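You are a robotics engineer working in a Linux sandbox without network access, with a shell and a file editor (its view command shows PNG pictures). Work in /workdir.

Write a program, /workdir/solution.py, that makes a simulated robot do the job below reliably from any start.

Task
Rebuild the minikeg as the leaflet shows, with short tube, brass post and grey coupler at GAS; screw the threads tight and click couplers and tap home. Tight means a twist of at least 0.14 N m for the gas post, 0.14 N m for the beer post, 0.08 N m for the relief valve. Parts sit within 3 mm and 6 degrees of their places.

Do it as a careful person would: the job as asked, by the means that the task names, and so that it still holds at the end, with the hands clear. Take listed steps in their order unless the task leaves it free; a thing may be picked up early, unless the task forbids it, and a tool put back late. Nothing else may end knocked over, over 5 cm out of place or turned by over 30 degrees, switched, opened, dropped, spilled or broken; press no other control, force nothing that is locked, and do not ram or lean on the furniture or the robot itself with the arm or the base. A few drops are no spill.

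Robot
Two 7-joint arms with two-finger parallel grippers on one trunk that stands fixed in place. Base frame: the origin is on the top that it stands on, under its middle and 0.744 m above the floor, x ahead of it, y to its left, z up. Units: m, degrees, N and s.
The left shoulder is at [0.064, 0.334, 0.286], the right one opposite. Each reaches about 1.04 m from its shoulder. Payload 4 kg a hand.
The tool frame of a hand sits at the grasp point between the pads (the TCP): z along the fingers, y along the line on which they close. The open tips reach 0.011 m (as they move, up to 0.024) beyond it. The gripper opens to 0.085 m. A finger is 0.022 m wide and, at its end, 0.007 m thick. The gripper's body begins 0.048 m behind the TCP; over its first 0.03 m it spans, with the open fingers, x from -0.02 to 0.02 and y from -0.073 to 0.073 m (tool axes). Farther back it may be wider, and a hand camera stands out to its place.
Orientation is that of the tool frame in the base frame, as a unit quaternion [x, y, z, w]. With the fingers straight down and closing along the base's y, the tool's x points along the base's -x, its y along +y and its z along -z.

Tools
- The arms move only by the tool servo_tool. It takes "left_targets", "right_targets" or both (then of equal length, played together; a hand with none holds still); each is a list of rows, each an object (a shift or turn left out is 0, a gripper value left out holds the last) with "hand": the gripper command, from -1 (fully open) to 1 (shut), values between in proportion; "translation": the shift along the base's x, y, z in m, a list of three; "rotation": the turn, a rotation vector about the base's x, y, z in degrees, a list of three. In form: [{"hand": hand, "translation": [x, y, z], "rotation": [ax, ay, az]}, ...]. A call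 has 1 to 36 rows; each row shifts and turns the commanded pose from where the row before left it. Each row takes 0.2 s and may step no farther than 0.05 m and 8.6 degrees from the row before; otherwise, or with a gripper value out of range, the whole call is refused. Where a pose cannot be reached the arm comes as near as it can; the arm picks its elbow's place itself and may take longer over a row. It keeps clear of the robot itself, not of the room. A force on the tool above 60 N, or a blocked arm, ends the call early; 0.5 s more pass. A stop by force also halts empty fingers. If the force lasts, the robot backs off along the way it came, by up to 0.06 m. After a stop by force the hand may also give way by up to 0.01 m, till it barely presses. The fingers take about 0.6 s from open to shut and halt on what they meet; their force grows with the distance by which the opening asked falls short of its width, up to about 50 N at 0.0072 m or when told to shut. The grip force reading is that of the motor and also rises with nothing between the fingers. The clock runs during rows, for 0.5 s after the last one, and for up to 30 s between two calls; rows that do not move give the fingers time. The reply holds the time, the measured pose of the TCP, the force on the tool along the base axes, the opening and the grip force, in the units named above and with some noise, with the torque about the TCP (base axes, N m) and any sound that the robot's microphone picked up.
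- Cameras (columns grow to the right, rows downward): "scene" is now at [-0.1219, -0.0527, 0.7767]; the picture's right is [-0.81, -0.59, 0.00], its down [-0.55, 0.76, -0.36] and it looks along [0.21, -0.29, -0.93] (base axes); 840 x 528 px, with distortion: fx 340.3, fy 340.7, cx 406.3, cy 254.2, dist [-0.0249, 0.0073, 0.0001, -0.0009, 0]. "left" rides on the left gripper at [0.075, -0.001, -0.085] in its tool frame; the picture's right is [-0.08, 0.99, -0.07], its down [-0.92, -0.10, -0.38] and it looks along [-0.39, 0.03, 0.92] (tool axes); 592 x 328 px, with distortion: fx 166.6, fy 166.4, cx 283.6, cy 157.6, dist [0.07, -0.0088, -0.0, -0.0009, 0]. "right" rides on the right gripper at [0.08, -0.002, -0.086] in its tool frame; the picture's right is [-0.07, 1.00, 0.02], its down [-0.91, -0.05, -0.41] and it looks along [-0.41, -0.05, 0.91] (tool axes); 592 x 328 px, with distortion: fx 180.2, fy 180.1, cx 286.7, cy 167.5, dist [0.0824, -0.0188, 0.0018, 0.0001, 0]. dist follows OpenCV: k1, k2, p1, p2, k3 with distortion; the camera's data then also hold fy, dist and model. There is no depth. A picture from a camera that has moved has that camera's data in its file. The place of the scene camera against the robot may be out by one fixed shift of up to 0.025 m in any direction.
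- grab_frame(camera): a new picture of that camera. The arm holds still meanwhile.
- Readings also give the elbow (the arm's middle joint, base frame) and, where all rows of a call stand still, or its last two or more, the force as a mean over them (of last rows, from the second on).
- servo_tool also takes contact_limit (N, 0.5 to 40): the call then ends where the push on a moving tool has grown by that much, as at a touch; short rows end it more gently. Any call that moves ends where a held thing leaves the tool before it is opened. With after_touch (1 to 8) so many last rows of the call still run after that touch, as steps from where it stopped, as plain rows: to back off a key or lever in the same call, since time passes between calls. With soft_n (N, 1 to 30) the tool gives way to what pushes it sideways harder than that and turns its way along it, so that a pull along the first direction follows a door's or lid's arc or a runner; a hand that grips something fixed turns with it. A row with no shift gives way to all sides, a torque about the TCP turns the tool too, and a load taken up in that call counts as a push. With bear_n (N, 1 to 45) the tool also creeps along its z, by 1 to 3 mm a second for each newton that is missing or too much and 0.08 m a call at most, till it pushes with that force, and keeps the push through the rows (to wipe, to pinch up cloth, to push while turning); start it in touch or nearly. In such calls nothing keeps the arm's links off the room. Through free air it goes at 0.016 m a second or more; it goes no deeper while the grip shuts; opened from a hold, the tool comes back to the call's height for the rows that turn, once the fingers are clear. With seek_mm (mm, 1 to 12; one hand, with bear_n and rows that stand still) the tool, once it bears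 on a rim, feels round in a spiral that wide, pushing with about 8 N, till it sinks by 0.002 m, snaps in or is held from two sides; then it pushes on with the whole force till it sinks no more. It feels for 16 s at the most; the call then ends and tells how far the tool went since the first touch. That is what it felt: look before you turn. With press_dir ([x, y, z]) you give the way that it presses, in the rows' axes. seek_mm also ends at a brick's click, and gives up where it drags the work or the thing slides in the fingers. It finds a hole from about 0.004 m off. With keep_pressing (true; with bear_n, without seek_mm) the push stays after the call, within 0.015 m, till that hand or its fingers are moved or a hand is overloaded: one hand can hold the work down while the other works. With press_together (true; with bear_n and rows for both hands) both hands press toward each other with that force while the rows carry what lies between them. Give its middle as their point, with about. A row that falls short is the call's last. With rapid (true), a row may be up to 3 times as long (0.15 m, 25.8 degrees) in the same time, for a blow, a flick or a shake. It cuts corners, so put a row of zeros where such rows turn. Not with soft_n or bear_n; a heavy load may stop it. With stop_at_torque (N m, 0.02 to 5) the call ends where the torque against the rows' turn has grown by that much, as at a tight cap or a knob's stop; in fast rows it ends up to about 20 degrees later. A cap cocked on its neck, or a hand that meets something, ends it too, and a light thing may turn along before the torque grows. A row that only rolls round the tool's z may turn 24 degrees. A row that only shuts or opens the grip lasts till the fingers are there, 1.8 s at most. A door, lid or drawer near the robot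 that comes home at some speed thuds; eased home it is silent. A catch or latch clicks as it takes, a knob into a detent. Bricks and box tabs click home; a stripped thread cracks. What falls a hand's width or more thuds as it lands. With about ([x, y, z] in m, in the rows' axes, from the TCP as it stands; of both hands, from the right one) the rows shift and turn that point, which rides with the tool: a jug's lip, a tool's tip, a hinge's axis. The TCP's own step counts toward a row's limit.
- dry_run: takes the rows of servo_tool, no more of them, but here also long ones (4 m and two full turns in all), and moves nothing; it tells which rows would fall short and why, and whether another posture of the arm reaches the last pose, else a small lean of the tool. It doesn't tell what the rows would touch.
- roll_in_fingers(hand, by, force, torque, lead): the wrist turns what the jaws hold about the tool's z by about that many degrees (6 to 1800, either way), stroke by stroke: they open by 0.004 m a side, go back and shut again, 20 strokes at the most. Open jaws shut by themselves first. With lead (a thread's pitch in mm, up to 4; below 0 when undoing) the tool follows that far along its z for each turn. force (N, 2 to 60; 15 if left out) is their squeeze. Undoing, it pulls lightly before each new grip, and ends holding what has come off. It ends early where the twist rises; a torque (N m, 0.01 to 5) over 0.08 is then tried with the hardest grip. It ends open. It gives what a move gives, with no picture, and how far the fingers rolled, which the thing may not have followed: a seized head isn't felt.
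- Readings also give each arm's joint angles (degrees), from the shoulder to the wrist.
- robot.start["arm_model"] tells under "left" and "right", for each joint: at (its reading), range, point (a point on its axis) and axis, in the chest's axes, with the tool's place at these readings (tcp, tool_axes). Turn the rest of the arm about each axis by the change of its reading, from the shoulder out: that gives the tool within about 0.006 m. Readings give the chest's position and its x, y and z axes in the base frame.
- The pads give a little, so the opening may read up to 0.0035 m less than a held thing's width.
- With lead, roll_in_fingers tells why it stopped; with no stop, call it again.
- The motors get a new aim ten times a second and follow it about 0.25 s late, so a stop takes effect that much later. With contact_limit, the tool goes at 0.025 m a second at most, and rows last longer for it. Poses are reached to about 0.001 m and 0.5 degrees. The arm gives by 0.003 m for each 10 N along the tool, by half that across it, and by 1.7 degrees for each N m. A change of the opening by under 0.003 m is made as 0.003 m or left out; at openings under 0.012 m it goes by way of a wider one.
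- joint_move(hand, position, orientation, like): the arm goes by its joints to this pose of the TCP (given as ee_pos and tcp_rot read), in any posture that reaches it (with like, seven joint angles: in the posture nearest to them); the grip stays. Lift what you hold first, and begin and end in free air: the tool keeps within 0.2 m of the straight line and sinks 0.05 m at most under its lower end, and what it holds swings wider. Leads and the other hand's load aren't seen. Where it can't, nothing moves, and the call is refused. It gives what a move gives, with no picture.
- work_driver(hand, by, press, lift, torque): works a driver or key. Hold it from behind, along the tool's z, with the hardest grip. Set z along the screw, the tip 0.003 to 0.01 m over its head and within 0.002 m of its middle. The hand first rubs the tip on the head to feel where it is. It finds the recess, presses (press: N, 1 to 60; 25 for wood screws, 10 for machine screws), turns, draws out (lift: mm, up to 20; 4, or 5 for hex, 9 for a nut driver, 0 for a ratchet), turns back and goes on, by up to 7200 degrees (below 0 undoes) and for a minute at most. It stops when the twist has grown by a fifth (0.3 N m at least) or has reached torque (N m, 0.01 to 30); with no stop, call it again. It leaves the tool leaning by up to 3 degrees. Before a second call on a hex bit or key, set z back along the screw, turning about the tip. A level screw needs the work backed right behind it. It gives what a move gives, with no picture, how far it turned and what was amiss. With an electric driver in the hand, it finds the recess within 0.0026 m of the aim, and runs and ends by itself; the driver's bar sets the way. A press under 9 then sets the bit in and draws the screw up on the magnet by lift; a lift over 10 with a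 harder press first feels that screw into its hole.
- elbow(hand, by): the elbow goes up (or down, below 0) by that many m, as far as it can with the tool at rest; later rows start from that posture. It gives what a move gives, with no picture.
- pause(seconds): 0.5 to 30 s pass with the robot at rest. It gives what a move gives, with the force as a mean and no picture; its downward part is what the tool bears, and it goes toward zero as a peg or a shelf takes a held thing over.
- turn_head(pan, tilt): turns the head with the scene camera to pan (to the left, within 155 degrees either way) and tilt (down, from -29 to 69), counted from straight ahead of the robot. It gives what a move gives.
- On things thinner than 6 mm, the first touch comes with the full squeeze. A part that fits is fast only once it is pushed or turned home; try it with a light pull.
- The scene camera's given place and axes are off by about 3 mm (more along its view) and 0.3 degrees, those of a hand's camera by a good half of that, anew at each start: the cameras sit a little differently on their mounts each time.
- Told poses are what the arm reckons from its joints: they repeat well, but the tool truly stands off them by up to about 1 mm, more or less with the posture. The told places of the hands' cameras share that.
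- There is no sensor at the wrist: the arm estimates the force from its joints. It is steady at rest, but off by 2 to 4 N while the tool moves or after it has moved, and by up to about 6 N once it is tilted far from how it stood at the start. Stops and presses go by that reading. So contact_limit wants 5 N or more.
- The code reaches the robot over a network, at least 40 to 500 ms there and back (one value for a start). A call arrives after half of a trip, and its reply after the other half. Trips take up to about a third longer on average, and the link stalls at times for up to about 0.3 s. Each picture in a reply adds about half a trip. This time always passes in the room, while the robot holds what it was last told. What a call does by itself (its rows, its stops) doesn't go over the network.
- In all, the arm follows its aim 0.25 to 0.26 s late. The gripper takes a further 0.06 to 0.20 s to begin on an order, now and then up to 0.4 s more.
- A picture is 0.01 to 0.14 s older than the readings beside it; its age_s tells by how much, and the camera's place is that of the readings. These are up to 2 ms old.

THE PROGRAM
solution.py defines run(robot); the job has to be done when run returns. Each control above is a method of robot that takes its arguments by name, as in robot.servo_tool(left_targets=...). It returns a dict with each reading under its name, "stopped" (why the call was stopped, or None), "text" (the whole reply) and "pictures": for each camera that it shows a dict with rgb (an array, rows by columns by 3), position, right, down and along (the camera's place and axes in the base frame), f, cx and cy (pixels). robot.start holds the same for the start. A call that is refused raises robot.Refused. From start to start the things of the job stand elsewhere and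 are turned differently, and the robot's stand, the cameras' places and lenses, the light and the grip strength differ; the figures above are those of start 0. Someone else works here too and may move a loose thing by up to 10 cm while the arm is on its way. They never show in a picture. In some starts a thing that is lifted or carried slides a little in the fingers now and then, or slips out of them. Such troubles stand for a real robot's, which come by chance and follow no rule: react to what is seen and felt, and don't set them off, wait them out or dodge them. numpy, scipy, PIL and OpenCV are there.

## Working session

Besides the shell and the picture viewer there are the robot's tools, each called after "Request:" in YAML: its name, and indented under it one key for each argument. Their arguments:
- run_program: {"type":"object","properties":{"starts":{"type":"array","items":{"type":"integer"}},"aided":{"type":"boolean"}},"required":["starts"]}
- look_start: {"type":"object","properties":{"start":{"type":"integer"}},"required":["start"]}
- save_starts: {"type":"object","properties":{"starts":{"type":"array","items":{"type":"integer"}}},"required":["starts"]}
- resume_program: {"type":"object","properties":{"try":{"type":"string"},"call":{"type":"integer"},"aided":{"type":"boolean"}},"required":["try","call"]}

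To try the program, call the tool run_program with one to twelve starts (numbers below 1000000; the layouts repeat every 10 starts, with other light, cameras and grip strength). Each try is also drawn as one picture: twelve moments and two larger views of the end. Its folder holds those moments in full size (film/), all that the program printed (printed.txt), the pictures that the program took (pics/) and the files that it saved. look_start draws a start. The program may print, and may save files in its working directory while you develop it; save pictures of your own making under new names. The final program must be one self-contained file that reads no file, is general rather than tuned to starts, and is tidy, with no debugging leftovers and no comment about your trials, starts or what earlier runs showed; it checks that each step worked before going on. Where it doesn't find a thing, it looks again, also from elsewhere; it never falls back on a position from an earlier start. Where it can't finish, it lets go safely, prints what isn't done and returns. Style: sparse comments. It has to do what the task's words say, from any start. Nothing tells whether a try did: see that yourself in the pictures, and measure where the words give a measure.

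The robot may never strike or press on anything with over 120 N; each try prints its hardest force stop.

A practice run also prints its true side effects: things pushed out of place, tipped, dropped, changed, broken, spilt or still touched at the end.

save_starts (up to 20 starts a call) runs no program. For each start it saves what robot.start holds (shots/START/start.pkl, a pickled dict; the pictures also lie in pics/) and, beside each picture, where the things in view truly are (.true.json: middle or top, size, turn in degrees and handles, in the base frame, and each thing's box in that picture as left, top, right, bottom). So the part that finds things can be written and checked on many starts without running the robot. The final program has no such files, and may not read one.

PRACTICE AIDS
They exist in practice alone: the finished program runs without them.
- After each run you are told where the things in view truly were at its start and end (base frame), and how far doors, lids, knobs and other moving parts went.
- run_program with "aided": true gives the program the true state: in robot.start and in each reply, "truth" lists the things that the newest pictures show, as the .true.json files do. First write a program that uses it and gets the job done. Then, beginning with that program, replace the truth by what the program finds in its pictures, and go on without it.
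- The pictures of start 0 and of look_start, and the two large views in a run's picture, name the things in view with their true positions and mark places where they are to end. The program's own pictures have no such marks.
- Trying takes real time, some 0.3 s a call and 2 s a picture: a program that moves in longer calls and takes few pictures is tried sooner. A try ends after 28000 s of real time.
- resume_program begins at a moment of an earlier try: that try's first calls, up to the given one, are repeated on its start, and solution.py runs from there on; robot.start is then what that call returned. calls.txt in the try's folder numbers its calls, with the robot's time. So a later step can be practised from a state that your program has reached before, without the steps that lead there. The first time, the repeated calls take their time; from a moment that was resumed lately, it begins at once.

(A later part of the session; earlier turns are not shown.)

```bash
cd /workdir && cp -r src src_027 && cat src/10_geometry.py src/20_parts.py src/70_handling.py
```

```text
"""Rebuilds the minikeg: relief valve, dip tubes, poppets, posts, couplers and tap."""
from collections import Counter
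from contextlib import suppress
from copy import copy
from dataclasses import dataclass, replace
from functools import cached_property
from itertools import islice, pairwise

import cv2
import numpy as np
from scipy.sparse.csgraph import dijkstra
from scipy.spatial.transform import Rotation

MM = 0.001
UP = np.array([0.0, 0.0, 1.0])


class Trouble(Exception):
    """A step did not work out, but may be tried again."""


class Refusal(Trouble):
    """The robot would not run a call."""


class Impasse(Exception):
    """The job cannot go on."""


# ---------------------------------------------------------------- geometry

def unit(v):
    v = np.asarray(v, float)
    return v / np.linalg.norm(v, axis=-1, keepdims=True)


def pose(at=(0, 0, 0), turn=(0, 0, 0)):
    """4x4 transform from a position and a rotation vector in radians."""
    T = np.eye(4)
    T[:3, :3] = cv2.Rodrigues(np.asarray(turn, float))[0]
    T[:3, 3] = at
    return T


def spin(axis, degrees):
    return pose(turn=np.radians(degrees) * np.eye(3)['xyz'.index(axis)])


def raised(T, height):
    return pose(height * UP) @ T


def apply(T, points):
    return np.asarray(points, float) @ T[:3, :3].T + T[:3, 3]


def inverse(T):
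    return np.linalg.inv(T)


def turn_between(A, B):
    """Rotation vector that takes the orientation of A to that of B."""
    return Rotation.from_matrix(B[:3, :3] @ A[:3, :3].T).as_rotvec()


def degrees_between(a, b):
    return np.degrees(np.arccos(np.clip(np.dot(unit(a), unit(b)), -1, 1)))


def angle_about(axis, a, b):
    """Radians from a to b round an axis that is square to both."""
    return np.arctan2((np.cross(a, b) * axis).sum(-1), (a * b).sum(-1))


def heading(v):
    return np.degrees(np.arctan2(v[1], v[0]))


def flat_distance(a, b):
    return np.linalg.norm(np.asarray(a)[..., :2] - np.asarray(b)[..., :2], axis=-1)


class Solid:
    """Convex body turned from a profile of (height, radius) pairs in mm."""

    def __init__(self, profile, paint='steel', sides=28, place=np.eye(4), stretch=(1, 1), weight=1.0):
        height, radius = np.array(profile, float).T * MM
        angle = (np.arange(sides) + 0.5) * 2 * np.pi / sides
        radius = radius / np.cos(np.pi / sides) ** (1 if sides < 8 else 0.5)
        ring = np.stack([np.outer(radius, np.cos(angle)) * stretch[0], np.outer(radius, np.sin(angle)) * stretch[1],
                         np.repeat(height[:, None], sides, 1)], -1)
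        ring = apply(place, ring)
        after = np.roll(ring, -1, 1)
        normals = unit(np.cross(after[:-1] - ring[:-1], ring[1:] - ring[:-1])).reshape(-1, 3)
        self.normals = np.vstack([normals, -place[:3, 2], place[:3, 2]])
        anchors = np.vstack([ring[:-1].reshape(-1, 3), ring[0, 0], ring[-1, 0]])
        self.offsets = (self.normals * anchors).sum(1)
        face = np.arange(len(normals)).reshape(-1, sides)
        below = np.vstack([np.full(sides, len(normals)), face])
        above = np.vstack([face, np.full(sides, len(normals) + 1)])
        self.starts = np.vstack([ring.reshape(-1, 3), ring[:-1].reshape(-1, 3)])
        self.ends = np.vstack([after.reshape(-1, 3), ring[1:].reshape(-1, 3)])
        self.left = np.concatenate([below.ravel(), np.roll(face, 1, 1).ravel()])
        self.right = np.concatenate([above.ravel(), face.ravel()])
        self.sharp = (self.normals[self.left] * self.normals[self.right]).sum(1) < 0.75
        self.corners = ring.reshape(-1, 3)
        self.middle = self.corners.mean(0)
        self.paint, self.weight = paint, weight

    def moved(self, T):
        other = copy(self)
        other.starts, other.ends, other.corners, other.middle = (apply(T, p) for p in (self.starts, self.ends, self.corners, self.middle))
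        other.normals = self.normals @ T[:3, :3].T
        other.offsets = self.offsets + other.normals @ T[:3, 3]
        return other

    def crossing(self, eye, points):
        """Where the lines from the eye (0) through the points (1) enter the solid; inf if they miss it."""
        rate = (points - eye) @ self.normals.T
        with np.errstate(divide='ignore', invalid='ignore'):
            t = (self.offsets - self.normals @ eye) / rate
        enter = np.where(rate < 0, t, -np.inf).max(1)
        leave = np.where(rate > 0, t, np.inf).min(1)
        return np.where((enter < leave) & (leave > 0), enter, np.inf)


def box(low, high, **more):
    low, high = np.array(low, float), np.array(high, float)
    centre = pose((low + high) / 2 * [MM, MM, 0])
    place = more.pop('place', np.eye(4)) @ centre
    return Solid([(low[2], 1), (high[2], 1)], sides=4, stretch=(high - low)[:2] / 2, place=place, **more)


def hole(height, radius, **more):
    return Solid([(height - 0.05, radius), (height + 0.05, radius)], 'hole', **more)


def outline(solids, eye, spacing):
    """Visible edges of a body: points, directions, weights, and whether each borders on the background."""
    found = []
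    for index, s in enumerate(solids):
        facing = s.normals @ eye > s.offsets
        rim = facing[s.left] != facing[s.right]
        shown = np.flatnonzero(rim | (facing[s.left] & s.sharp))
        span = s.ends[shown] - s.starts[shown]
        seen = np.linalg.norm(np.cross(span, unit(s.starts[shown] - eye)), axis=1)
        count = np.ceil(seen / spacing + 1e-9).astype(int)
        edge = np.repeat(np.arange(len(shown)), count)
        along = (np.arange(len(edge)) - (np.cumsum(count) - count)[edge] + 0.5) / count[edge]
        found.append(np.column_stack([s.starts[shown][edge] + along[:, None] * span[edge], unit(span)[edge],
                                      (seen / count)[edge] * s.weight, rim[shown][edge], np.full(len(edge), index)]))
    found = np.vstack(found)
    found = found[found[:, 6] > 0.02 * spacing]
    points, owner = found[:, :3], found[:, 8]
    nearest = np.full(len(points), np.inf)
    for index, s in enumerate(solids):
        others = owner != index
        nearest[others] = np.minimum(nearest[others], s.crossing(eye, points[others]))
    keep = nearest > 1 - 1e-5
    outer = (found[:, 7] > 0) & np.isinf(nearest)
    return points[keep], found[keep, 3:6], found[keep, 6], outer[keep]


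# ---------------------------------------------------------------- the kit (sizes in mm, origin at a part's foot)

def post(paint):
    return [Solid([(0, 13), (26, 13)], paint, sides=6), Solid([(26, 12.7), (29, 12.6), (29.6, 11.2)], paint, weight=0.5),
            Solid([(29.6, 7.6), (46.7, 7.6), (48, 6.3)], paint), hole(0, 9.8), hole(48, 4.1)]


def coupler(paint):
    return [Solid([(0, 14.4), (38.6, 14.4), (42, 11.9)], paint), Solid([(3, 16.5), (10.2, 16.5)], paint), hole(0, 10.2)]


def tube(length, radius=4.3):
    return [Solid([(length - 1.3, 8), (length, 8)]), Solid([(0, radius), (length - 1.3, radius)]), hole(length, 3.5)]


def pipe(start, end, radius, **more):
    """A steel pipe between two points (x, z)."""
    out, up = np.subtract(end, start)
    place = pose([start[0] * MM, 0, start[1] * MM]) @ spin('y', np.degrees(np.arctan2(out, up)))
    return Solid([(0, radius), (np.hypot(out, up), radius)], place=place, **more)


SHAPES = {
    'relief valve': [Solid([(8.8, 10), (26, 10), (27, 9)], 'red'), Solid([(0, 4.3), (8.8, 4.3)], 'brass', weight=1.5),
                     Solid([(27, 2.2), (29, 2.2)], 'pin', weight=0.5)],
    'short tube': tube(44),
    'long tube': tube(127),
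    'poppet': [Solid([(7.5, 5.9), (20, 6.1)]), Solid([(20, 2.9), (39.5, 2.9), (41, 1.8)]), Solid([(0, 2.8), (7.5, 2.8)], weight=0.5)],
    'gas post': post('brass'),
    'beer post': post('steel'),
    'gas coupler': coupler('grey') + [pipe((14.3, 30), (35.5, 30), 3.6, weight=1.5)],
    'beer coupler': coupler('black') + [hole(42, 5.5)],
    'tap': [Solid([(15, 9.9), (38.7, 9.9), (41, 7.5)]), Solid([(41, 4), (69.4, 7), (73, 5.5)], 'blue'),
            Solid([(0, 5), (15, 5)], weight=0.3), pipe((9.8, 30.3), (39.7, 30.3), 3.5), pipe((39.7, 30.3), (46, 21), 3.5, weight=0.5)],
}

# Of thin, shiny parts that lie on their side, a picture shows the highlight rather than the outline.
HIGHLIGHTS = {
    'short tube': tube(44, 3),
    'long tube': tube(127, 3),
    'poppet': [Solid([(8.5, 5), (19, 5)], weight=0.7), Solid([(19, 1.9), (40, 1.9), (41, 1.3)]), Solid([(0.3, 1.7), (8.5, 1.7)])],
}
TUBE_ENDS = [Solid([(125.7, 7.6), (127, 7.6)]), Solid([(0.1, 4.3), (125.7, 4.3)], weight=0), hole(0, 3.8)]

POSTS = ('gas post', 'beer post')
LENGTH = {kind: max(s.corners[:, 2].max() for s in solids if s.paint != 'hole') for kind, solids in SHAPES.items()}

# How a part can rest: its tilt, its roll about its own axis, and the turn after which it looks the same.
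RESTS = {
    'relief valve': [(90, 0, 360), (0, 0, 0), (180, 0, 0)],
    'short tube': [(0, 0, 0), (84.6, 0, 360), (180, 0, 0)],
    'long tube': [(88.2, 0, 360), (0, 0, 0)],
    'poppet': [(0, 0, 0), (90, 0, 360)],
    'gas post': [(90, 0, 360), (0, 0, 60), (180, 0, 60)],
    'beer post': [(90, 0, 360), (0, 0, 60), (180, 0, 60)],
    'gas coupler': [(93.5, 73, 360), (93.5, -73, 360), (0, 0, 360), (180, 0, 360)],
    'beer coupler': [(93.9, 0, 360), (0, 0, 0), (180, 0, 0)],
    'tap': [(90, 82, 360), (90, -82, 360), (0, 0, 360)],
}


def resting(kind, tilt, roll):
    """Pose of a part that rests on z = 0 with its middle over the origin."""
    T = spin('y', tilt) @ spin('z', roll) @ pose([0, 0, -LENGTH[kind] / 2])
    return raised(T, -min(apply(T, s.corners)[:, 2].min() for s in SHAPES[kind] if s.paint != 'hole'))


# How deep a part may stand in a block's hole.
SINKS = {'relief valve': 8.8 * MM, 'short tube': 42 * MM, 'long tube': 125 * MM, 'poppet': 7.5 * MM, 'tap': 15 * MM}

PORTS = {'GAS': np.array([-58, 0, 0]) * MM, 'BEER': np.array([58, 0, 0]) * MM, 'lid': np.array([0, -32, 0]) * MM}


def port(name, paint):
    place = pose(PORTS[name])
    return [Solid([(141.4, 16), (142.2, 16)], paint, place=place),
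            Solid([(142.2, 9.15), (152.3, 9.15), (153.4, 8)], place=place, weight=0.3), hole(152, 5.3, place=place)]


KEG_RADIUS, KEG_TOP, BOSS_TOP = 96 * MM, 142 * MM, 153.4
KEG_PORTS = port('GAS', 'red') + port('BEER', 'blue')
KEG_BODY = [Solid([(9, 94.5), (123, 94.5), (141.2, 83)], sides=48, weight=0.3), Solid([(0, 96), (9, 96)], 'black', 48, weight=0.3)]
KEG_LID = [Solid([(141.2, 1), (142, 1)], stretch=(32, 56), weight=0.3), hole(152, 5, place=pose(PORTS['lid']))]
KEG = KEG_BODY + KEG_PORTS + KEG_LID
BAIL = [pipe(a, b, 2.3).moved(pose(0.15 * UP) @ spin('x', -90)) for a, b in pairwise([(-20, 3), (-15.5, 46), (15.5, 46), (20, 3)])]

TABLE = np.array([0.75, 1.4])
LEAFLET = [box([-1, -210, 0], [0, 210, 305], place=spin('y', -30)), box([-193, -210, 0], [-2, 210, 1])]
BLOCKS = np.array([[190, 60, 40], [190, 60, 20], [190, 20, 60], [190, 40, 60]]) * MM


# ---------------------------------------------------------------- taking hold of parts

# Where a part is gripped: height along its axis, width there, and how far the fingertips may reach past that point (mm).
STANDING_GRIP = {'relief valve': (18, 20, 6), 'short tube': (43.3, 16, 4), 'long tube': (126.3, 16, 4), 'poppet': (31, 5.8, 8),
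                 'gas post': (15, 26, 9), 'beer post': (15, 26, 9), 'gas coupler': (24, 28.8, 10), 'beer coupler': (24, 28.8, 10),
                 'tap': (28, 19.8, 8)}
LYING_GRIP = {'relief valve': (18, 20, 7), 'short tube': (27, 8.6, 5), 'long tube': (105, 8.6, 5), 'poppet': (19, 12, 6),
              'gas post': (16, 30, 7), 'beer post': (16, 30, 7), 'gas coupler': (14, 33, 6), 'beer coupler': (25, 28.8, 8),
              'tap': (56, 13, 5)}
SPARE_GRIPS = {'short tube': [(8, 8.6, 5)], 'long tube': [(height, 8.6, 5) for height in (12, 40, 64, 85)], 'poppet': [(35, 5.8, 4)],
               'gas post': [(41, 15.2, 7)], 'beer post': [(41, 15.2, 7)], 'tap': [(4, 10, 5)]}
SLIM, SPOUTED = ('short tube', 'long tube', 'poppet', 'tap'), ('gas coupler', 'tap')
PAD_HALF, SLACK, HOVER = 11 * MM, 14 * MM, 0.07


@dataclass
class Grip:
    """A way to hold a part: the part's pose in the tool's frame, its width between the pads, and the opening to come in with."""
    kind: str
    T: np.ndarray
    width: float
    opening: float
    cost: float

    @property
    def slant(self):
        """Degrees between the hand and the part's axis; zero from straight above its top."""
        return degrees_between(self.T[:3, 2], -UP)

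    def free_length(self):
        """How far the part's foot stands out below the fingertips."""
        return apply(inverse(self.T), [[x, 0, tip_reach(self.width)] for x in (-PAD_HALF, PAD_HALF)])[:, 2].min()

    def can_stand(self):
        """Whether the hand can stand the part on the table."""
        balls = hand_balls(self.opening)
        return self.kind not in ('long tube', 'tap') and (apply(inverse(self.T), balls[:, :3])[:, 2] - balls[:, 3]).min() > 2 * MM


def make_grips(part, options, slack, aside=0.0):
    """Grips from a band on the part, the direction of the hand's x, its lean and its cant, leaving out those too near the table.
    The band lies that far aside, toward the pads' lower corners."""
    found, floor = [], part.foot + part.buried
    for height, width, wanted, direction, lean, cant, cost in options:
        tool = from_above(apply(part.T, [0, 0, height * MM]), direction) @ spin('x', cant) @ spin('y', lean)
        tool = tool @ pose([aside * np.sign(lean), 0, 0])
        dip = np.abs(tool[2, :2]) @ [PAD_HALF, (width * MM + slack) / 2 + 7 * MM] + 1.5 * MM * (width > 15)
        past = min(wanted * MM, (tool[2, 3] - floor - dip) / -tool[2, 2])
        if past > 1.4 * MM:
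            held = inverse(tool @ pose([0, 0, past - tip_reach(width * MM)])) @ part.T
            found.append(Grip(part.kind, held, width * MM, width * MM + slack, cost + 2 * (1 - past / (wanted * MM))))
    return found


def grips(part, slack):
    """The ways to grip a resting part across its axis."""
    kind, axis = part.kind, part.T[:3, 2]
    if part.lying:
        return make_grips(part, [(*LYING_GRIP[kind], heading(axis) + turn, lean, 0, 0) for turn in (0, 180) for lean in range(-40, 41, 10)], slack)
    (height, width, past), leans = STANDING_GRIP[kind], (0, 15, -15, 30, -30, 45, 60)
    if axis[2] < 0:
        height, width, past, leans = min(height, LENGTH[kind] / MM - 15), 8.6 if 'tube' in kind else width, 2, (60, 70)
    turns = (0, 180) if kind in SPOUTED else range(30, 390, 60 if kind in POSTS else 30)
    return make_grips(part, [(height, width, past + 5 * ('tube' in kind and not lean), heading(part.T[:3, 0]) + turn, lean, 0, abs(lean) / 40)
                             for turn in turns for lean in leans], slack)


def awkward_grips(part):
    """Grips for a part that lies hemmed in: anywhere along it, with the hand canted or leaning far."""
    bands = [LYING_GRIP[part.kind], *SPARE_GRIPS.get(part.kind, [])] if part.lying else []
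    options = [(*band, heading(part.T[:3, 2]) + turn, lean, cant, (band != bands[0]) + abs(cant) / 20 + abs(lean) / 60)
               for band in bands for turn in (0, 180) for lean in range(-60, 61, 15) for cant in range(-30, 31, 10)]
    return make_grips(part, options, SLACK / 2, 6 * MM)


def pokes():
    """Tool poses, upright or leaning, with the shut fingertips just over the origin."""
    turns = [spin('z', side) @ spin('y', lean) @ from_above(0, roll)
             for lean in (0, 15, 30, 50, 65) for side in range(0, 360, 30 if lean else 360) for roll in range(0, 360, 45)]
    return np.array([raised(T @ pose(-tip_reach(0) * UP), 2 * MM + np.abs(T[2, :2]) @ [PAD_HALF, 7 * MM]) for T in turns])


def laid_down(grip):
    """The part's orientation once the hand has tipped it on to its side."""
    axis = grip.T[:3, 2]
    lean = (np.degrees(np.arctan2(axis[2], axis[0])) + 90) % 180 - 90
    return from_above([0, 0, 0], 0) @ spin('y', lean) @ grip.T


@dataclass
class Move:
    """A way to pick a part up, and the poses in which it may be set down; none if it goes to the keg."""
    way: Approach
    grip: Grip
    places: list = None


class Tactics:
    """Chooses the arm, the grip and, where needed, a place on the table to change the grip."""

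    def __init__(self, planner):
        self.planner, self.arms, self.scene = planner, planner.arms, planner.scene
        self.misses = []

    def times_missed(self, goal):
        return sum(np.linalg.norm((goal - T)[:3, 3]) + 0.05 * np.linalg.norm((goal - T)[:3, :3]) < 0.012 for T in self.misses)

    def pickups(self, part, options, *skip):
        """Moves for the grips within reach, best first; a grip that has failed twice is left out."""
        tried = [(grip, self.times_missed(part.T @ inverse(grip.T))) for grip in options]
        moves, options = [], [replace(grip, cost=grip.cost + 3 * times) for grip, times in tried if times < 2]
        for opening in {grip.opening for grip in options}:
            alike = [grip for grip in options if grip.opening == opening]
            for arm in self.arms:
                ways = self.planner.approaches(arm, [part.T @ inverse(g.T) for g in alike], opening, HOVER, skip=[part, *skip])
                moves += [Move(way, alike[way.index]) for way in ways]
        return sorted(moves, key=lambda move: move.way.cost + move.grip.cost)

    def setdowns(self, arm, grip, places, skip=()):
        return self.planner.approaches(arm, [T @ inverse(grip.T) for T in places], grip.opening, HOVER, grip, skip)

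    def stroke(self, arm, posture, opening, seat):
        """Degrees, in whole flats of a hexagon, by which the hand is free to roll clockwise from a posture."""
        postures = posture + np.outer(np.radians(np.arange(0, 131, 10)), np.eye(7)[6]) * np.sign(arm.axes[6] @ arm.tool_axes[:, 2])
        gaps = np.minimum(*self.planner.clearance(arm, postures, opening, None, self.scene.below(seat)))
        free = (gaps > 0) & (np.abs(postures[:, 6]) < arm.high[6] - 0.1)
        return max(np.cumprod(free).sum() - 2, 0) // 6 * 60

    def fittings(self, arm, grip, seat, part=None):
        """Ways to bring a held part to its seat."""
        if grip.slant > (95 if grip.kind in SLIM else 1) or abs(grip.T[1, 2]) > 0.3:
            return []
        lowest = max(seat.home, seat.rim + 1.5 - grip.free_length() / MM) if grip.kind in SLIM else seat.home
        if lowest > min(seat.rests + 35, seat.rim - 4):
            return []
        turns = [0] if grip.kind in SPOUTED and grip.slant < 1 else range(0, 360, 15)
        goals = [seat.at(self.scene, lowest, turn) @ inverse(grip.T) for turn in turns]
        ways, skip = [], self.scene.below(seat) + [part]
        for headroom in (30, 12):
            ways = ways or self.planner.approaches(arm, goals, grip.opening, (seat.clear + headroom - lowest) * MM, grip, skip)
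        if grip.kind in TWISTS:
            strokes = [self.stroke(arm, way.posture, grip.opening, seat) for way in ways]
            ways = [replace(way, cost=way.cost + 240 / stroke) for way, stroke in zip(ways, strokes) if stroke]
        return sorted(ways, key=lambda way: way.cost)

    def spots(self, part, count=8):
        """Clear places on the table, the roomiest first."""
        points = apply(self.scene.table, disc(0.7, 0.025))
        points = points[(self.scene.inside_table(points) > 0.08) & (points[:, 0] > 0.1)]
        points[:, 2] = self.scene.table_z
        things = self.scene.obstacles([part]) + MAST + [column(arm.base, 0.2, 0.3) for arm in self.arms]
        room = np.min([o.distance(points + 0.02 * UP) for o in things] + [self.scene.inside_table(points) - 0.03], axis=0)
        reach = np.array([flat_distance(points, arm.base) for arm in self.arms])
        worth = np.minimum(room, 0.1) - 0.15 * np.abs(reach - 0.45).mean(0) - 0.03 * flat_distance(points, part.middle)
        roomy = room > LENGTH[part.kind] / 2 + 0.02
        chosen = []
        for point in points[roomy][np.argsort(-worth[roomy])]:
            if len(chosen) < count and all(flat_distance(point, other) > 0.09 for other in chosen):
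                chosen.append(point)
        return chosen

    def choose(self, part, seat):
        """The best next move for a part that has a clear path onward; awkward grips come last."""
        for options in (grips(part, SLACK), grips(part, SLACK / 2), awkward_grips(part)):
            moves = self.pickups(part, options)
            for scheme in (self.to_seat, self.to_stand, self.to_lie) if moves else ():
                for move, onward in islice(scheme(part, moves, seat), 6):
                    if any(len(self.planner.route(way.arm, move.way.hover, way.hover, move.grip.width, move.grip)) for way in onward[:3]):
                        return move
        return None

    def relief(self, things, centres, radii, shifts):
        """How much more room some balls would have among the things after each step of a push."""
        scene, track, lengths = self.scene, centres + shifts[:, None], np.linalg.norm(shifts, axis=1)
        room = np.min([o.distance(track) for o in things] + [scene.inside_table(track) - 0.03], 0) - radii
        passable = np.cumprod(room.min(1) > min(room[0].min(), 4 * MM) - 2 * MM - 0.12 * lengths)
        tall = [scene.keg[:3, 3]] + [arm.base for arm in self.arms]
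        ease = room.clip(None, 0.05).mean(1) + 0.5 * sum(flat_distance(track.mean(1), spot).clip(None, 0.2) for spot in tall)
        return (ease - ease[0] - 0.1 * lengths) * passable

    def pushes(self, part):
        """Tool poses behind a part on the table, each with its worth and the shift that pushes the part into the open."""
        balls, poses, found = part_balls(part.kind), pokes(), []
        centres, radii = apply(part.T, balls[:, :3]), balls[:, 3]
        things = self.scene.obstacles([part]) + MAST + [arm.plate for arm in self.arms]
        for angle in np.arange(0, 360, 8) + self.planner.random.uniform(0, 8):
            frame = pose(self.scene.ground(part.middle)) @ spin('z', angle)
            shifts = np.outer(np.arange(0, 0.17, 0.015), frame[:3, 0])
            along, across, _ = apply(inverse(frame), centres).T
            for offset in (0, -7 * MM, 7 * MM, 0.85 * across.min(), 0.85 * across.max()):
                met = np.abs(across - offset) < radii + 0.013
                gain = np.r_[0, self.relief(things, centres[met], radii[met], shifts[:-1])]
                if gain.max() < 5 * MM:
                    continue
                starts = pose(apply(frame, [(along - radii)[met].min() - 0.017, offset, 0])) @ poses
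                starts = starts[self.planner.hand_fits(starts, 0)]
                fits = self.planner.hand_fits(np.array([pose(shift) @ starts for shift in shifts]), 0, [part])
                found += [(gains.max() * (0.5 - start[2, 2]) / (abs(offset) + 0.03), start, shifts[gains.argmax()])
                          for start, gains in zip(starts, gain * np.cumprod(fits, 0).T) if gains.max() > 5 * MM]
        return sorted(found, key=lambda push: -push[0])

    def shoves(self, part):
        """Ways to set shut fingers behind a part, each with a different shift from there."""
        pushes, taken = self.pushes(part) if part.foot < self.scene.table_z + 0.01 and not part.buried else [], []
        for first in range(0, len(pushes), 150):
            _, starts, shifts = zip(*pushes[first:first + 150])
            ways = [way for arm in self.arms for way in self.planner.approaches(arm, starts, 0, HOVER)]
            for way in sorted(ways, key=lambda w: w.cost + w.index / 50):
                arm, shift = way.arm, shifts[way.index]
                if any(flat_distance(shift, other) < 0.025 for other in taken):
                    continue
                steps = [pose(share * shift) @ way.goal for share in np.linspace(0, 1, 7)]
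                postures, valid = arm.solve(np.array(steps + [raised(steps[-1], HOVER)]), [way.posture] * 7 + [way.hover])
                clear = valid.all() and np.min(self.planner.clearance(arm, postures, 0, None, [part])) > 0
                if clear and len(self.planner.route(arm, arm.joints, way.hover, 0, None)):
                    taken.append(shift)
                    yield way, shift

    def shove(self, part):
        """A push for a part that lies hemmed in; if possible one after which it can be gripped."""
        others = []
        for way, shift in islice(self.shoves(part), 15):
            pushed = replace(part, T=pose(shift) @ part.T)
            if self.pickups(pushed, grips(pushed, SLACK), part):
                return way, shift
            others.append((way, shift))
        if not others:
            raise Trouble('no way to pick it up')
        return others[0]

    def to_seat(self, part, moves, seat):
        """Moves that take the part straight to its seat, each with its ways there."""
        def cost(move):
            return move.way.cost + move.grip.cost + (9 + move.grip.slant / 20) * (move.grip.slant > 1)
        found = []
        for move in sorted(moves, key=cost):
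            if sum(other.way.arm is move.way.arm for other, _ in found) < 3 and (ways := self.fittings(move.way.arm, move.grip, seat, part)):
                found.append((move, ways))
        return sorted(found, key=lambda option: cost(option[0]) + option[1][0].cost)

    def reachable(self, part, places, takers):
        """Those of the places from which one of the arms can take the part with its grip."""
        good = {way.index for arm, grip in takers for way in self.setdowns(arm, grip, places, [part])}
        return [places[i] for i in sorted(good)]

    def to_stand(self, part, moves, seat):
        """Moves that stand the part where a hand can take it straight to its seat."""
        moves = [move for move in moves if move.grip.can_stand()]
        upright = [grip for grip in grips(Part(part.kind, np.eye(4)), SLACK) if grip.slant < 1]
        takers = [(arm, grip) for arm in self.arms for grip in upright[::len(upright) // 2] if moves and self.fittings(arm, grip, seat)]
        places = self.reachable(part, [pose(spot) @ spin('z', turn) for spot in self.spots(part) for turn in range(0, 360, 30)], takers)
        for move in moves:
            if ways := self.setdowns(move.way.arm, move.grip, places, [part]):
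                yield replace(move, places=places), ways

    def to_lie(self, part, moves, seat):
        """Moves that lay the part where a hand can take it with a better grip."""
        spots = self.spots(part)
        for move in moves[:12]:
            lying = Part(part.kind, part.T if part.lying else laid_down(move.grip))
            lying = Part(part.kind, pose([*-lying.middle[:2], -lying.foot]) @ lying.T)
            places = [pose(spot) @ spin('z', turn) @ lying.T for spot in spots for turn in range(0, 360, 30)]
            places = [places[way.index] for way in self.setdowns(move.way.arm, move.grip, places, [part])]
            takers = [(arm, grip) for arm in self.arms for grip in grips(lying, SLACK)
                      if places and (grip.can_stand() or self.fittings(arm, grip, seat))]
            if places := self.reachable(part, places, takers):
                yield replace(move, places=places), self.setdowns(move.way.arm, move.grip, places, [part])
```

```bash
cd /workdir && cat src/80_assembly.py src/90_run.py
```

```text
# ---------------------------------------------------------------- putting the keg together

PITCH, FIRM_PUSH = 1.5, 50
SPOUT, SPOUT_WIDTH = np.array([31, 0, 30]) * MM, 7 * MM


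class Assembly:
    """Takes the parts to their seats, in the leaflet's order, and makes them fast."""

    def __init__(self, survey, tactics):
        self.survey, self.tactics = survey, tactics
        self.eyes, self.arms, self.scene = survey.eyes, survey.arms, survey.scene
        self.origin, self.first_sag = None, 0.0

    def complete(self):
        rounds, troubles = Counter(), Counter()
        while self.scene.empty_seats():
            seat = self.scene.empty_seats()[0]
            rounds[seat] += 1
            if rounds[seat] > 14 or max(troubles.values(), default=0) > 4:
                raise Impasse(f'the {seat.kind} could not be fitted')
            try:
                self.advance(seat)
            except Trouble as trouble:
                print(f'Trouble with the {seat.kind}: {trouble}')
                troubles[seat, str(trouble)] += 1
                self.recover()
                with suppress(Trouble):
                    self.survey.audit()

    def advance(self, seat):
        """Fits a part, or moves it to where it can be gripped better."""
        self.survey.search()
        if seat in self.scene.fitted:
            return
        parts = [part for part in self.scene.loose if part.kind == seat.kind]
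        if not parts:
            raise Impasse(f'the {seat.kind} is not in sight')
        for part in parts:
            if move := self.tactics.choose(part, seat):
                self.pick(part, move)
                return self.set_down(move.way.arm, move.places) if move.places else self.fit(move.way.arm, seat)
        self.push_clear(parts[0])

    def push_clear(self, part):
        try:
            way, shift = self.tactics.shove(part)
            way.arm.set_opening(0)
            if self.eyes.go([way]).arm.feel(way.goal):
                way.arm.feel(pose(shift) @ way.goal)
            way.arm.rise(HOVER)
        finally:
            self.survey.doubt(part)
        self.survey.doubt(replace(part, T=pose(shift) @ part.T))

    def recover(self):
        """Leaves both hands empty and clear of things."""
        for arm in self.arms:
            with suppress(Trouble):
                foot = apply(arm.tool, arm.load.T[:3, 3] if arm.load else np.zeros(3))
                if foot[2] < 0.3:
                    in_keg = arm.load and flat_distance(foot, self.scene.keg[:3, 3]) < KEG_RADIUS
                    arm.rise(max(0.05, 0.18 - foot[2] if in_keg else 0))
                if arm.load:
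                    self.set_down(arm, [self.origin])
            with suppress(Trouble):
                if arm.load:
                    self.check_grip(arm)
                    arm.feel(raised(arm.aim, self.scene.table_z - arm.aim[2, 3]))
                    self.put_off(arm)

    def pick(self, part, move):
        arm, grip = move.way.arm, move.grip
        arm.set_opening(grip.opening)
        self.eyes.go([move.way])
        self.survey.confirm(arm, part)
        goal = part.T @ inverse(grip.T)
        arm.settle(raised(goal, HOVER))
        if arrived := arm.feel(goal):
            arm.set_opening(0)
        if not arrived or not -5 * MM < arm.opening - grip.width < 3 * MM:
            self.tactics.misses.append(goal)
            self.survey.doubt(part)
            arm.set_opening(grip.opening)
            raise Trouble('the fingers did not close on it' if arrived else 'the hand met something on its way down')
        self.scene.loose.remove(part)
        arm.load, self.origin = grip, part.T
        self.first_sag = np.clip(self.survey.sag(arm), 0, 2 * MM)
        arm.rise(HOVER)

    def check_grip(self, arm):
        if arm.opening < 2 * MM:
            self.survey.lose(arm.tool[:3, 3])
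            arm.load = None
            raise Trouble('it is no longer in the hand')

    def set_down(self, arm, places):
        self.check_grip(arm)
        ways = self.tactics.setdowns(arm, arm.load, places)
        way = self.eyes.go(sorted(ways, key=lambda w: w.cost + 2 * flat_distance(w.goal[:3, 3], arm.tool[:3, 3])))
        arm.feel(raised(way.goal, 6 * MM))
        self.put_off(arm)

    def put_off(self, arm):
        """Lets go of the held part on what is just below it."""
        arm.lower(0.016)
        grip, arm.load = arm.load, None
        self.survey.doubt(Part(grip.kind, arm.tool @ grip.T))
        arm.set_opening(grip.opening)
        arm.rise(HOVER)

    def fit(self, arm, seat):
        scene, clicks = self.scene, arm.link.clicks
        if not any(self.insert(arm, seat, self.line_up(arm, seat)) for _ in range(2)):
            raise Trouble('it does not go in')
        grip, arm.load = arm.load, None
        if seat.kind in PUSH_FITS and grip.slant > 1:
            scene.loose.append(Part(seat.kind, self.homed(seat, arm.tool @ grip.T), SINKS[seat.kind]))
        else:
            if seat.kind in TWISTS:
                self.screw(arm, seat, grip)
            elif seat.kind in PUSH_FITS:
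                self.press(arm, seat, grip, clicks)
            scene.fill(seat, self.homed(seat, arm.tool @ grip.T))
        arm.set_opening(grip.opening)
        arm.rise(HOVER)
        view = self.eyes.from_hand(arm, scene.table_z + 0.151)
        self.survey.sight_keg(view)
        self.survey.audit([view])
        if seat in scene.fitted and seat.kind in SPOUTED:
            self.align(seat)

    def homed(self, seat, T):
        """The pose of a part that is home in its seat, and turned as in T."""
        return pose(seat.at(self.scene, seat.home)[:3, 3]) @ spin('z', heading(T[:3, 0]))

    def line_up(self, arm, seat):
        """Brings the held part over its seat; gives the lowest pose to which the hand can take it."""
        scene = self.scene
        for _ in range(3):
            way = self.eyes.go(self.tactics.fittings(arm, arm.load, seat))
            self.check_grip(arm)
            target = inverse(scene.keg) @ way.goal @ arm.load.T
            slid = self.survey.sag(arm) - self.first_sag
            if slid > 1.2 * MM:
                arm.load = replace(arm.load, T=arm.load.T @ pose(-slid * UP))
            view = self.eyes.from_hand(arm, scene.table_z + 0.151)
            if self.survey.sight_keg(view):
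                return scene.keg @ target
            self.survey.follow_keg()
        raise Trouble('the keg is not where it was seen')

    def insert(self, arm, seat, target):
        """Lowers the held part into its seat, pecking round the deepest spot for the opening; tells whether it is in."""
        lowest = (target[2, 3] - self.scene.table_z) / MM
        floor, over = max(seat.rests, lowest), seat.rim + 4.5
        entry = min(seat.rim - floor, 9)

        def at(height, offset=0):
            return pose(offset + (height - lowest) * MM * UP) @ target @ inverse(arm.load.T)

        def foot():
            return ((arm.tool @ arm.load.T)[2, 3] - self.scene.table_z) / MM
        height, untried, best, deepest = seat.clear + 10, list(disc(4 * MM, 1.1 * MM)), np.zeros(3), np.inf
        for _ in range(21):
            offset = untried.pop(flat_distance(untried, best).argmin())
            arm.settle(at(height, offset))
            if arm.feel(at(over, offset)):
                arm.lower((over - seat.rim + entry) * MM, 3 * MM if seat.kind in PUSH_FITS else LIGHT_GIVE)
            if foot() < seat.rim - entry / 2:
                if foot() > floor + 8:
                    arm.feel(at(floor + 3, offset))
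                arm.lower((foot() - lowest) * MM)
                return True
            if foot() < deepest - 0.3:
                best, deepest = offset, foot()
            height = max(foot() + 2, over)
            arm.slide(at(height, offset))
        arm.settle(at(seat.clear + 10))
        return False

    def screw(self, arm, seat, grip):
        start, travel = arm.aim, seat.rests - seat.home
        stroke = max(int(self.tactics.stroke(arm, arm.joints, grip.opening, seat)), 60)
        for rolled in range(stroke, 3600, stroke):
            if stopped := arm.roll(stroke, TWISTS[seat.kind], PITCH):
                break
            arm.slide(raised(start, -min(PITCH * rolled / 360, travel - 1) * MM))
        if 'nothing' in stopped:
            self.survey.lose(start[:3, 3])
            raise Trouble('it has fallen off its thread')
        if 'twist' not in stopped or PITCH * rolled / 360 < travel - 3:
            raise Impasse(f'the {seat.kind} does not screw down tight')

    def press(self, arm, seat, grip, clicks):
        """Pushes a part till there is one more click than these: by the grip first, then with shut fingers on its top."""
        above = raised(arm.aim, LENGTH[seat.kind] - grip.free_length() + 0.01)
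        for _ in range(3):
            bottom = arm.tool[2, 3] - 0.02
            while arm.link.clicks <= clicks and arm.force < FIRM_PUSH and arm.give < 0.04 and arm.tool[2, 3] > bottom:
                arm.slide(raised(arm.aim, -1.5 * MM))
            arm.ease_off()
            arm.set_opening(grip.opening)
            if arm.link.clicks > clicks:
                return
            arm.settle(above)
            arm.set_opening(0)
        raise Impasse(f'the {seat.kind} does not click home')

    def align(self, seat):
        """Pinches a fitted part's spout between the pads, and turns it the way that the leaflet shows."""
        scene, error, opening = self.scene, 0, 0.04
        holds = [from_above(SPOUT, side) @ spin('y', lean) @ pose((5 * MM - tip_reach(SPOUT_WIDTH)) * UP)
                 for side in (0, 180) for lean in (0, 15, -15, 30, -30)]
        for _ in range(5):
            turns = np.linspace(0, error, 1 + int(abs(error) / 10))[::-1][:7]
            scene.fill(seat, seat.at(scene, seat.home, turns[0]))
            way = self.eyes.go(self.eyes.handiest(seat.at(scene, seat.home, turns[0]) @ holds, opening, 0.06))
            arm = way.arm
            arm.set_opening(opening)
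            self.survey.sight_keg(self.eyes.from_hand(arm, scene.table_z + 0.151))
            path = [seat.at(scene, seat.home, turn) @ holds[way.index] for turn in turns]
            arm.settle(raised(path[0], 0.05))
            if arm.feel(path[0]):
                arm.set_opening(0)
            pinched = abs(arm.opening - SPOUT_WIDTH) < 4 * MM
            turned = pinched and all(arm.slide(T, stop_at_torque=0.5) and arm.miss(T) < 5 * MM for T in path[1:])
            arm.set_opening(opening)
            arm.rise(0.06)
            if turned and turns[-1] == 0:
                return scene.fill(seat, seat.at(scene, seat.home))
            error = self.survey.spout_error(seat)
        print(f'The {seat.kind} may not point the right way')


def run(robot):
    link = Link(robot)
    arms, scene = [Arm(link, 'left'), Arm(link, 'right')], Scene()
    planner = Planner(arms, scene)
    survey = Survey(Eyes(link, arms, planner))
    assembly = Assembly(survey, Tactics(planner))
    try:
        survey.room()
        assembly.complete()
    except (Trouble, Impasse) as trouble:
        print(f'Stopped: {trouble}. Not fitted:', ', '.join(f'{seat.kind} ({seat.port})' for seat in scene.empty_seats()))
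        with suppress(Impasse):
            assembly.recover()
    for arm in arms:
        with suppress(Trouble, Impasse):
            survey.eyes.park(arm)
```

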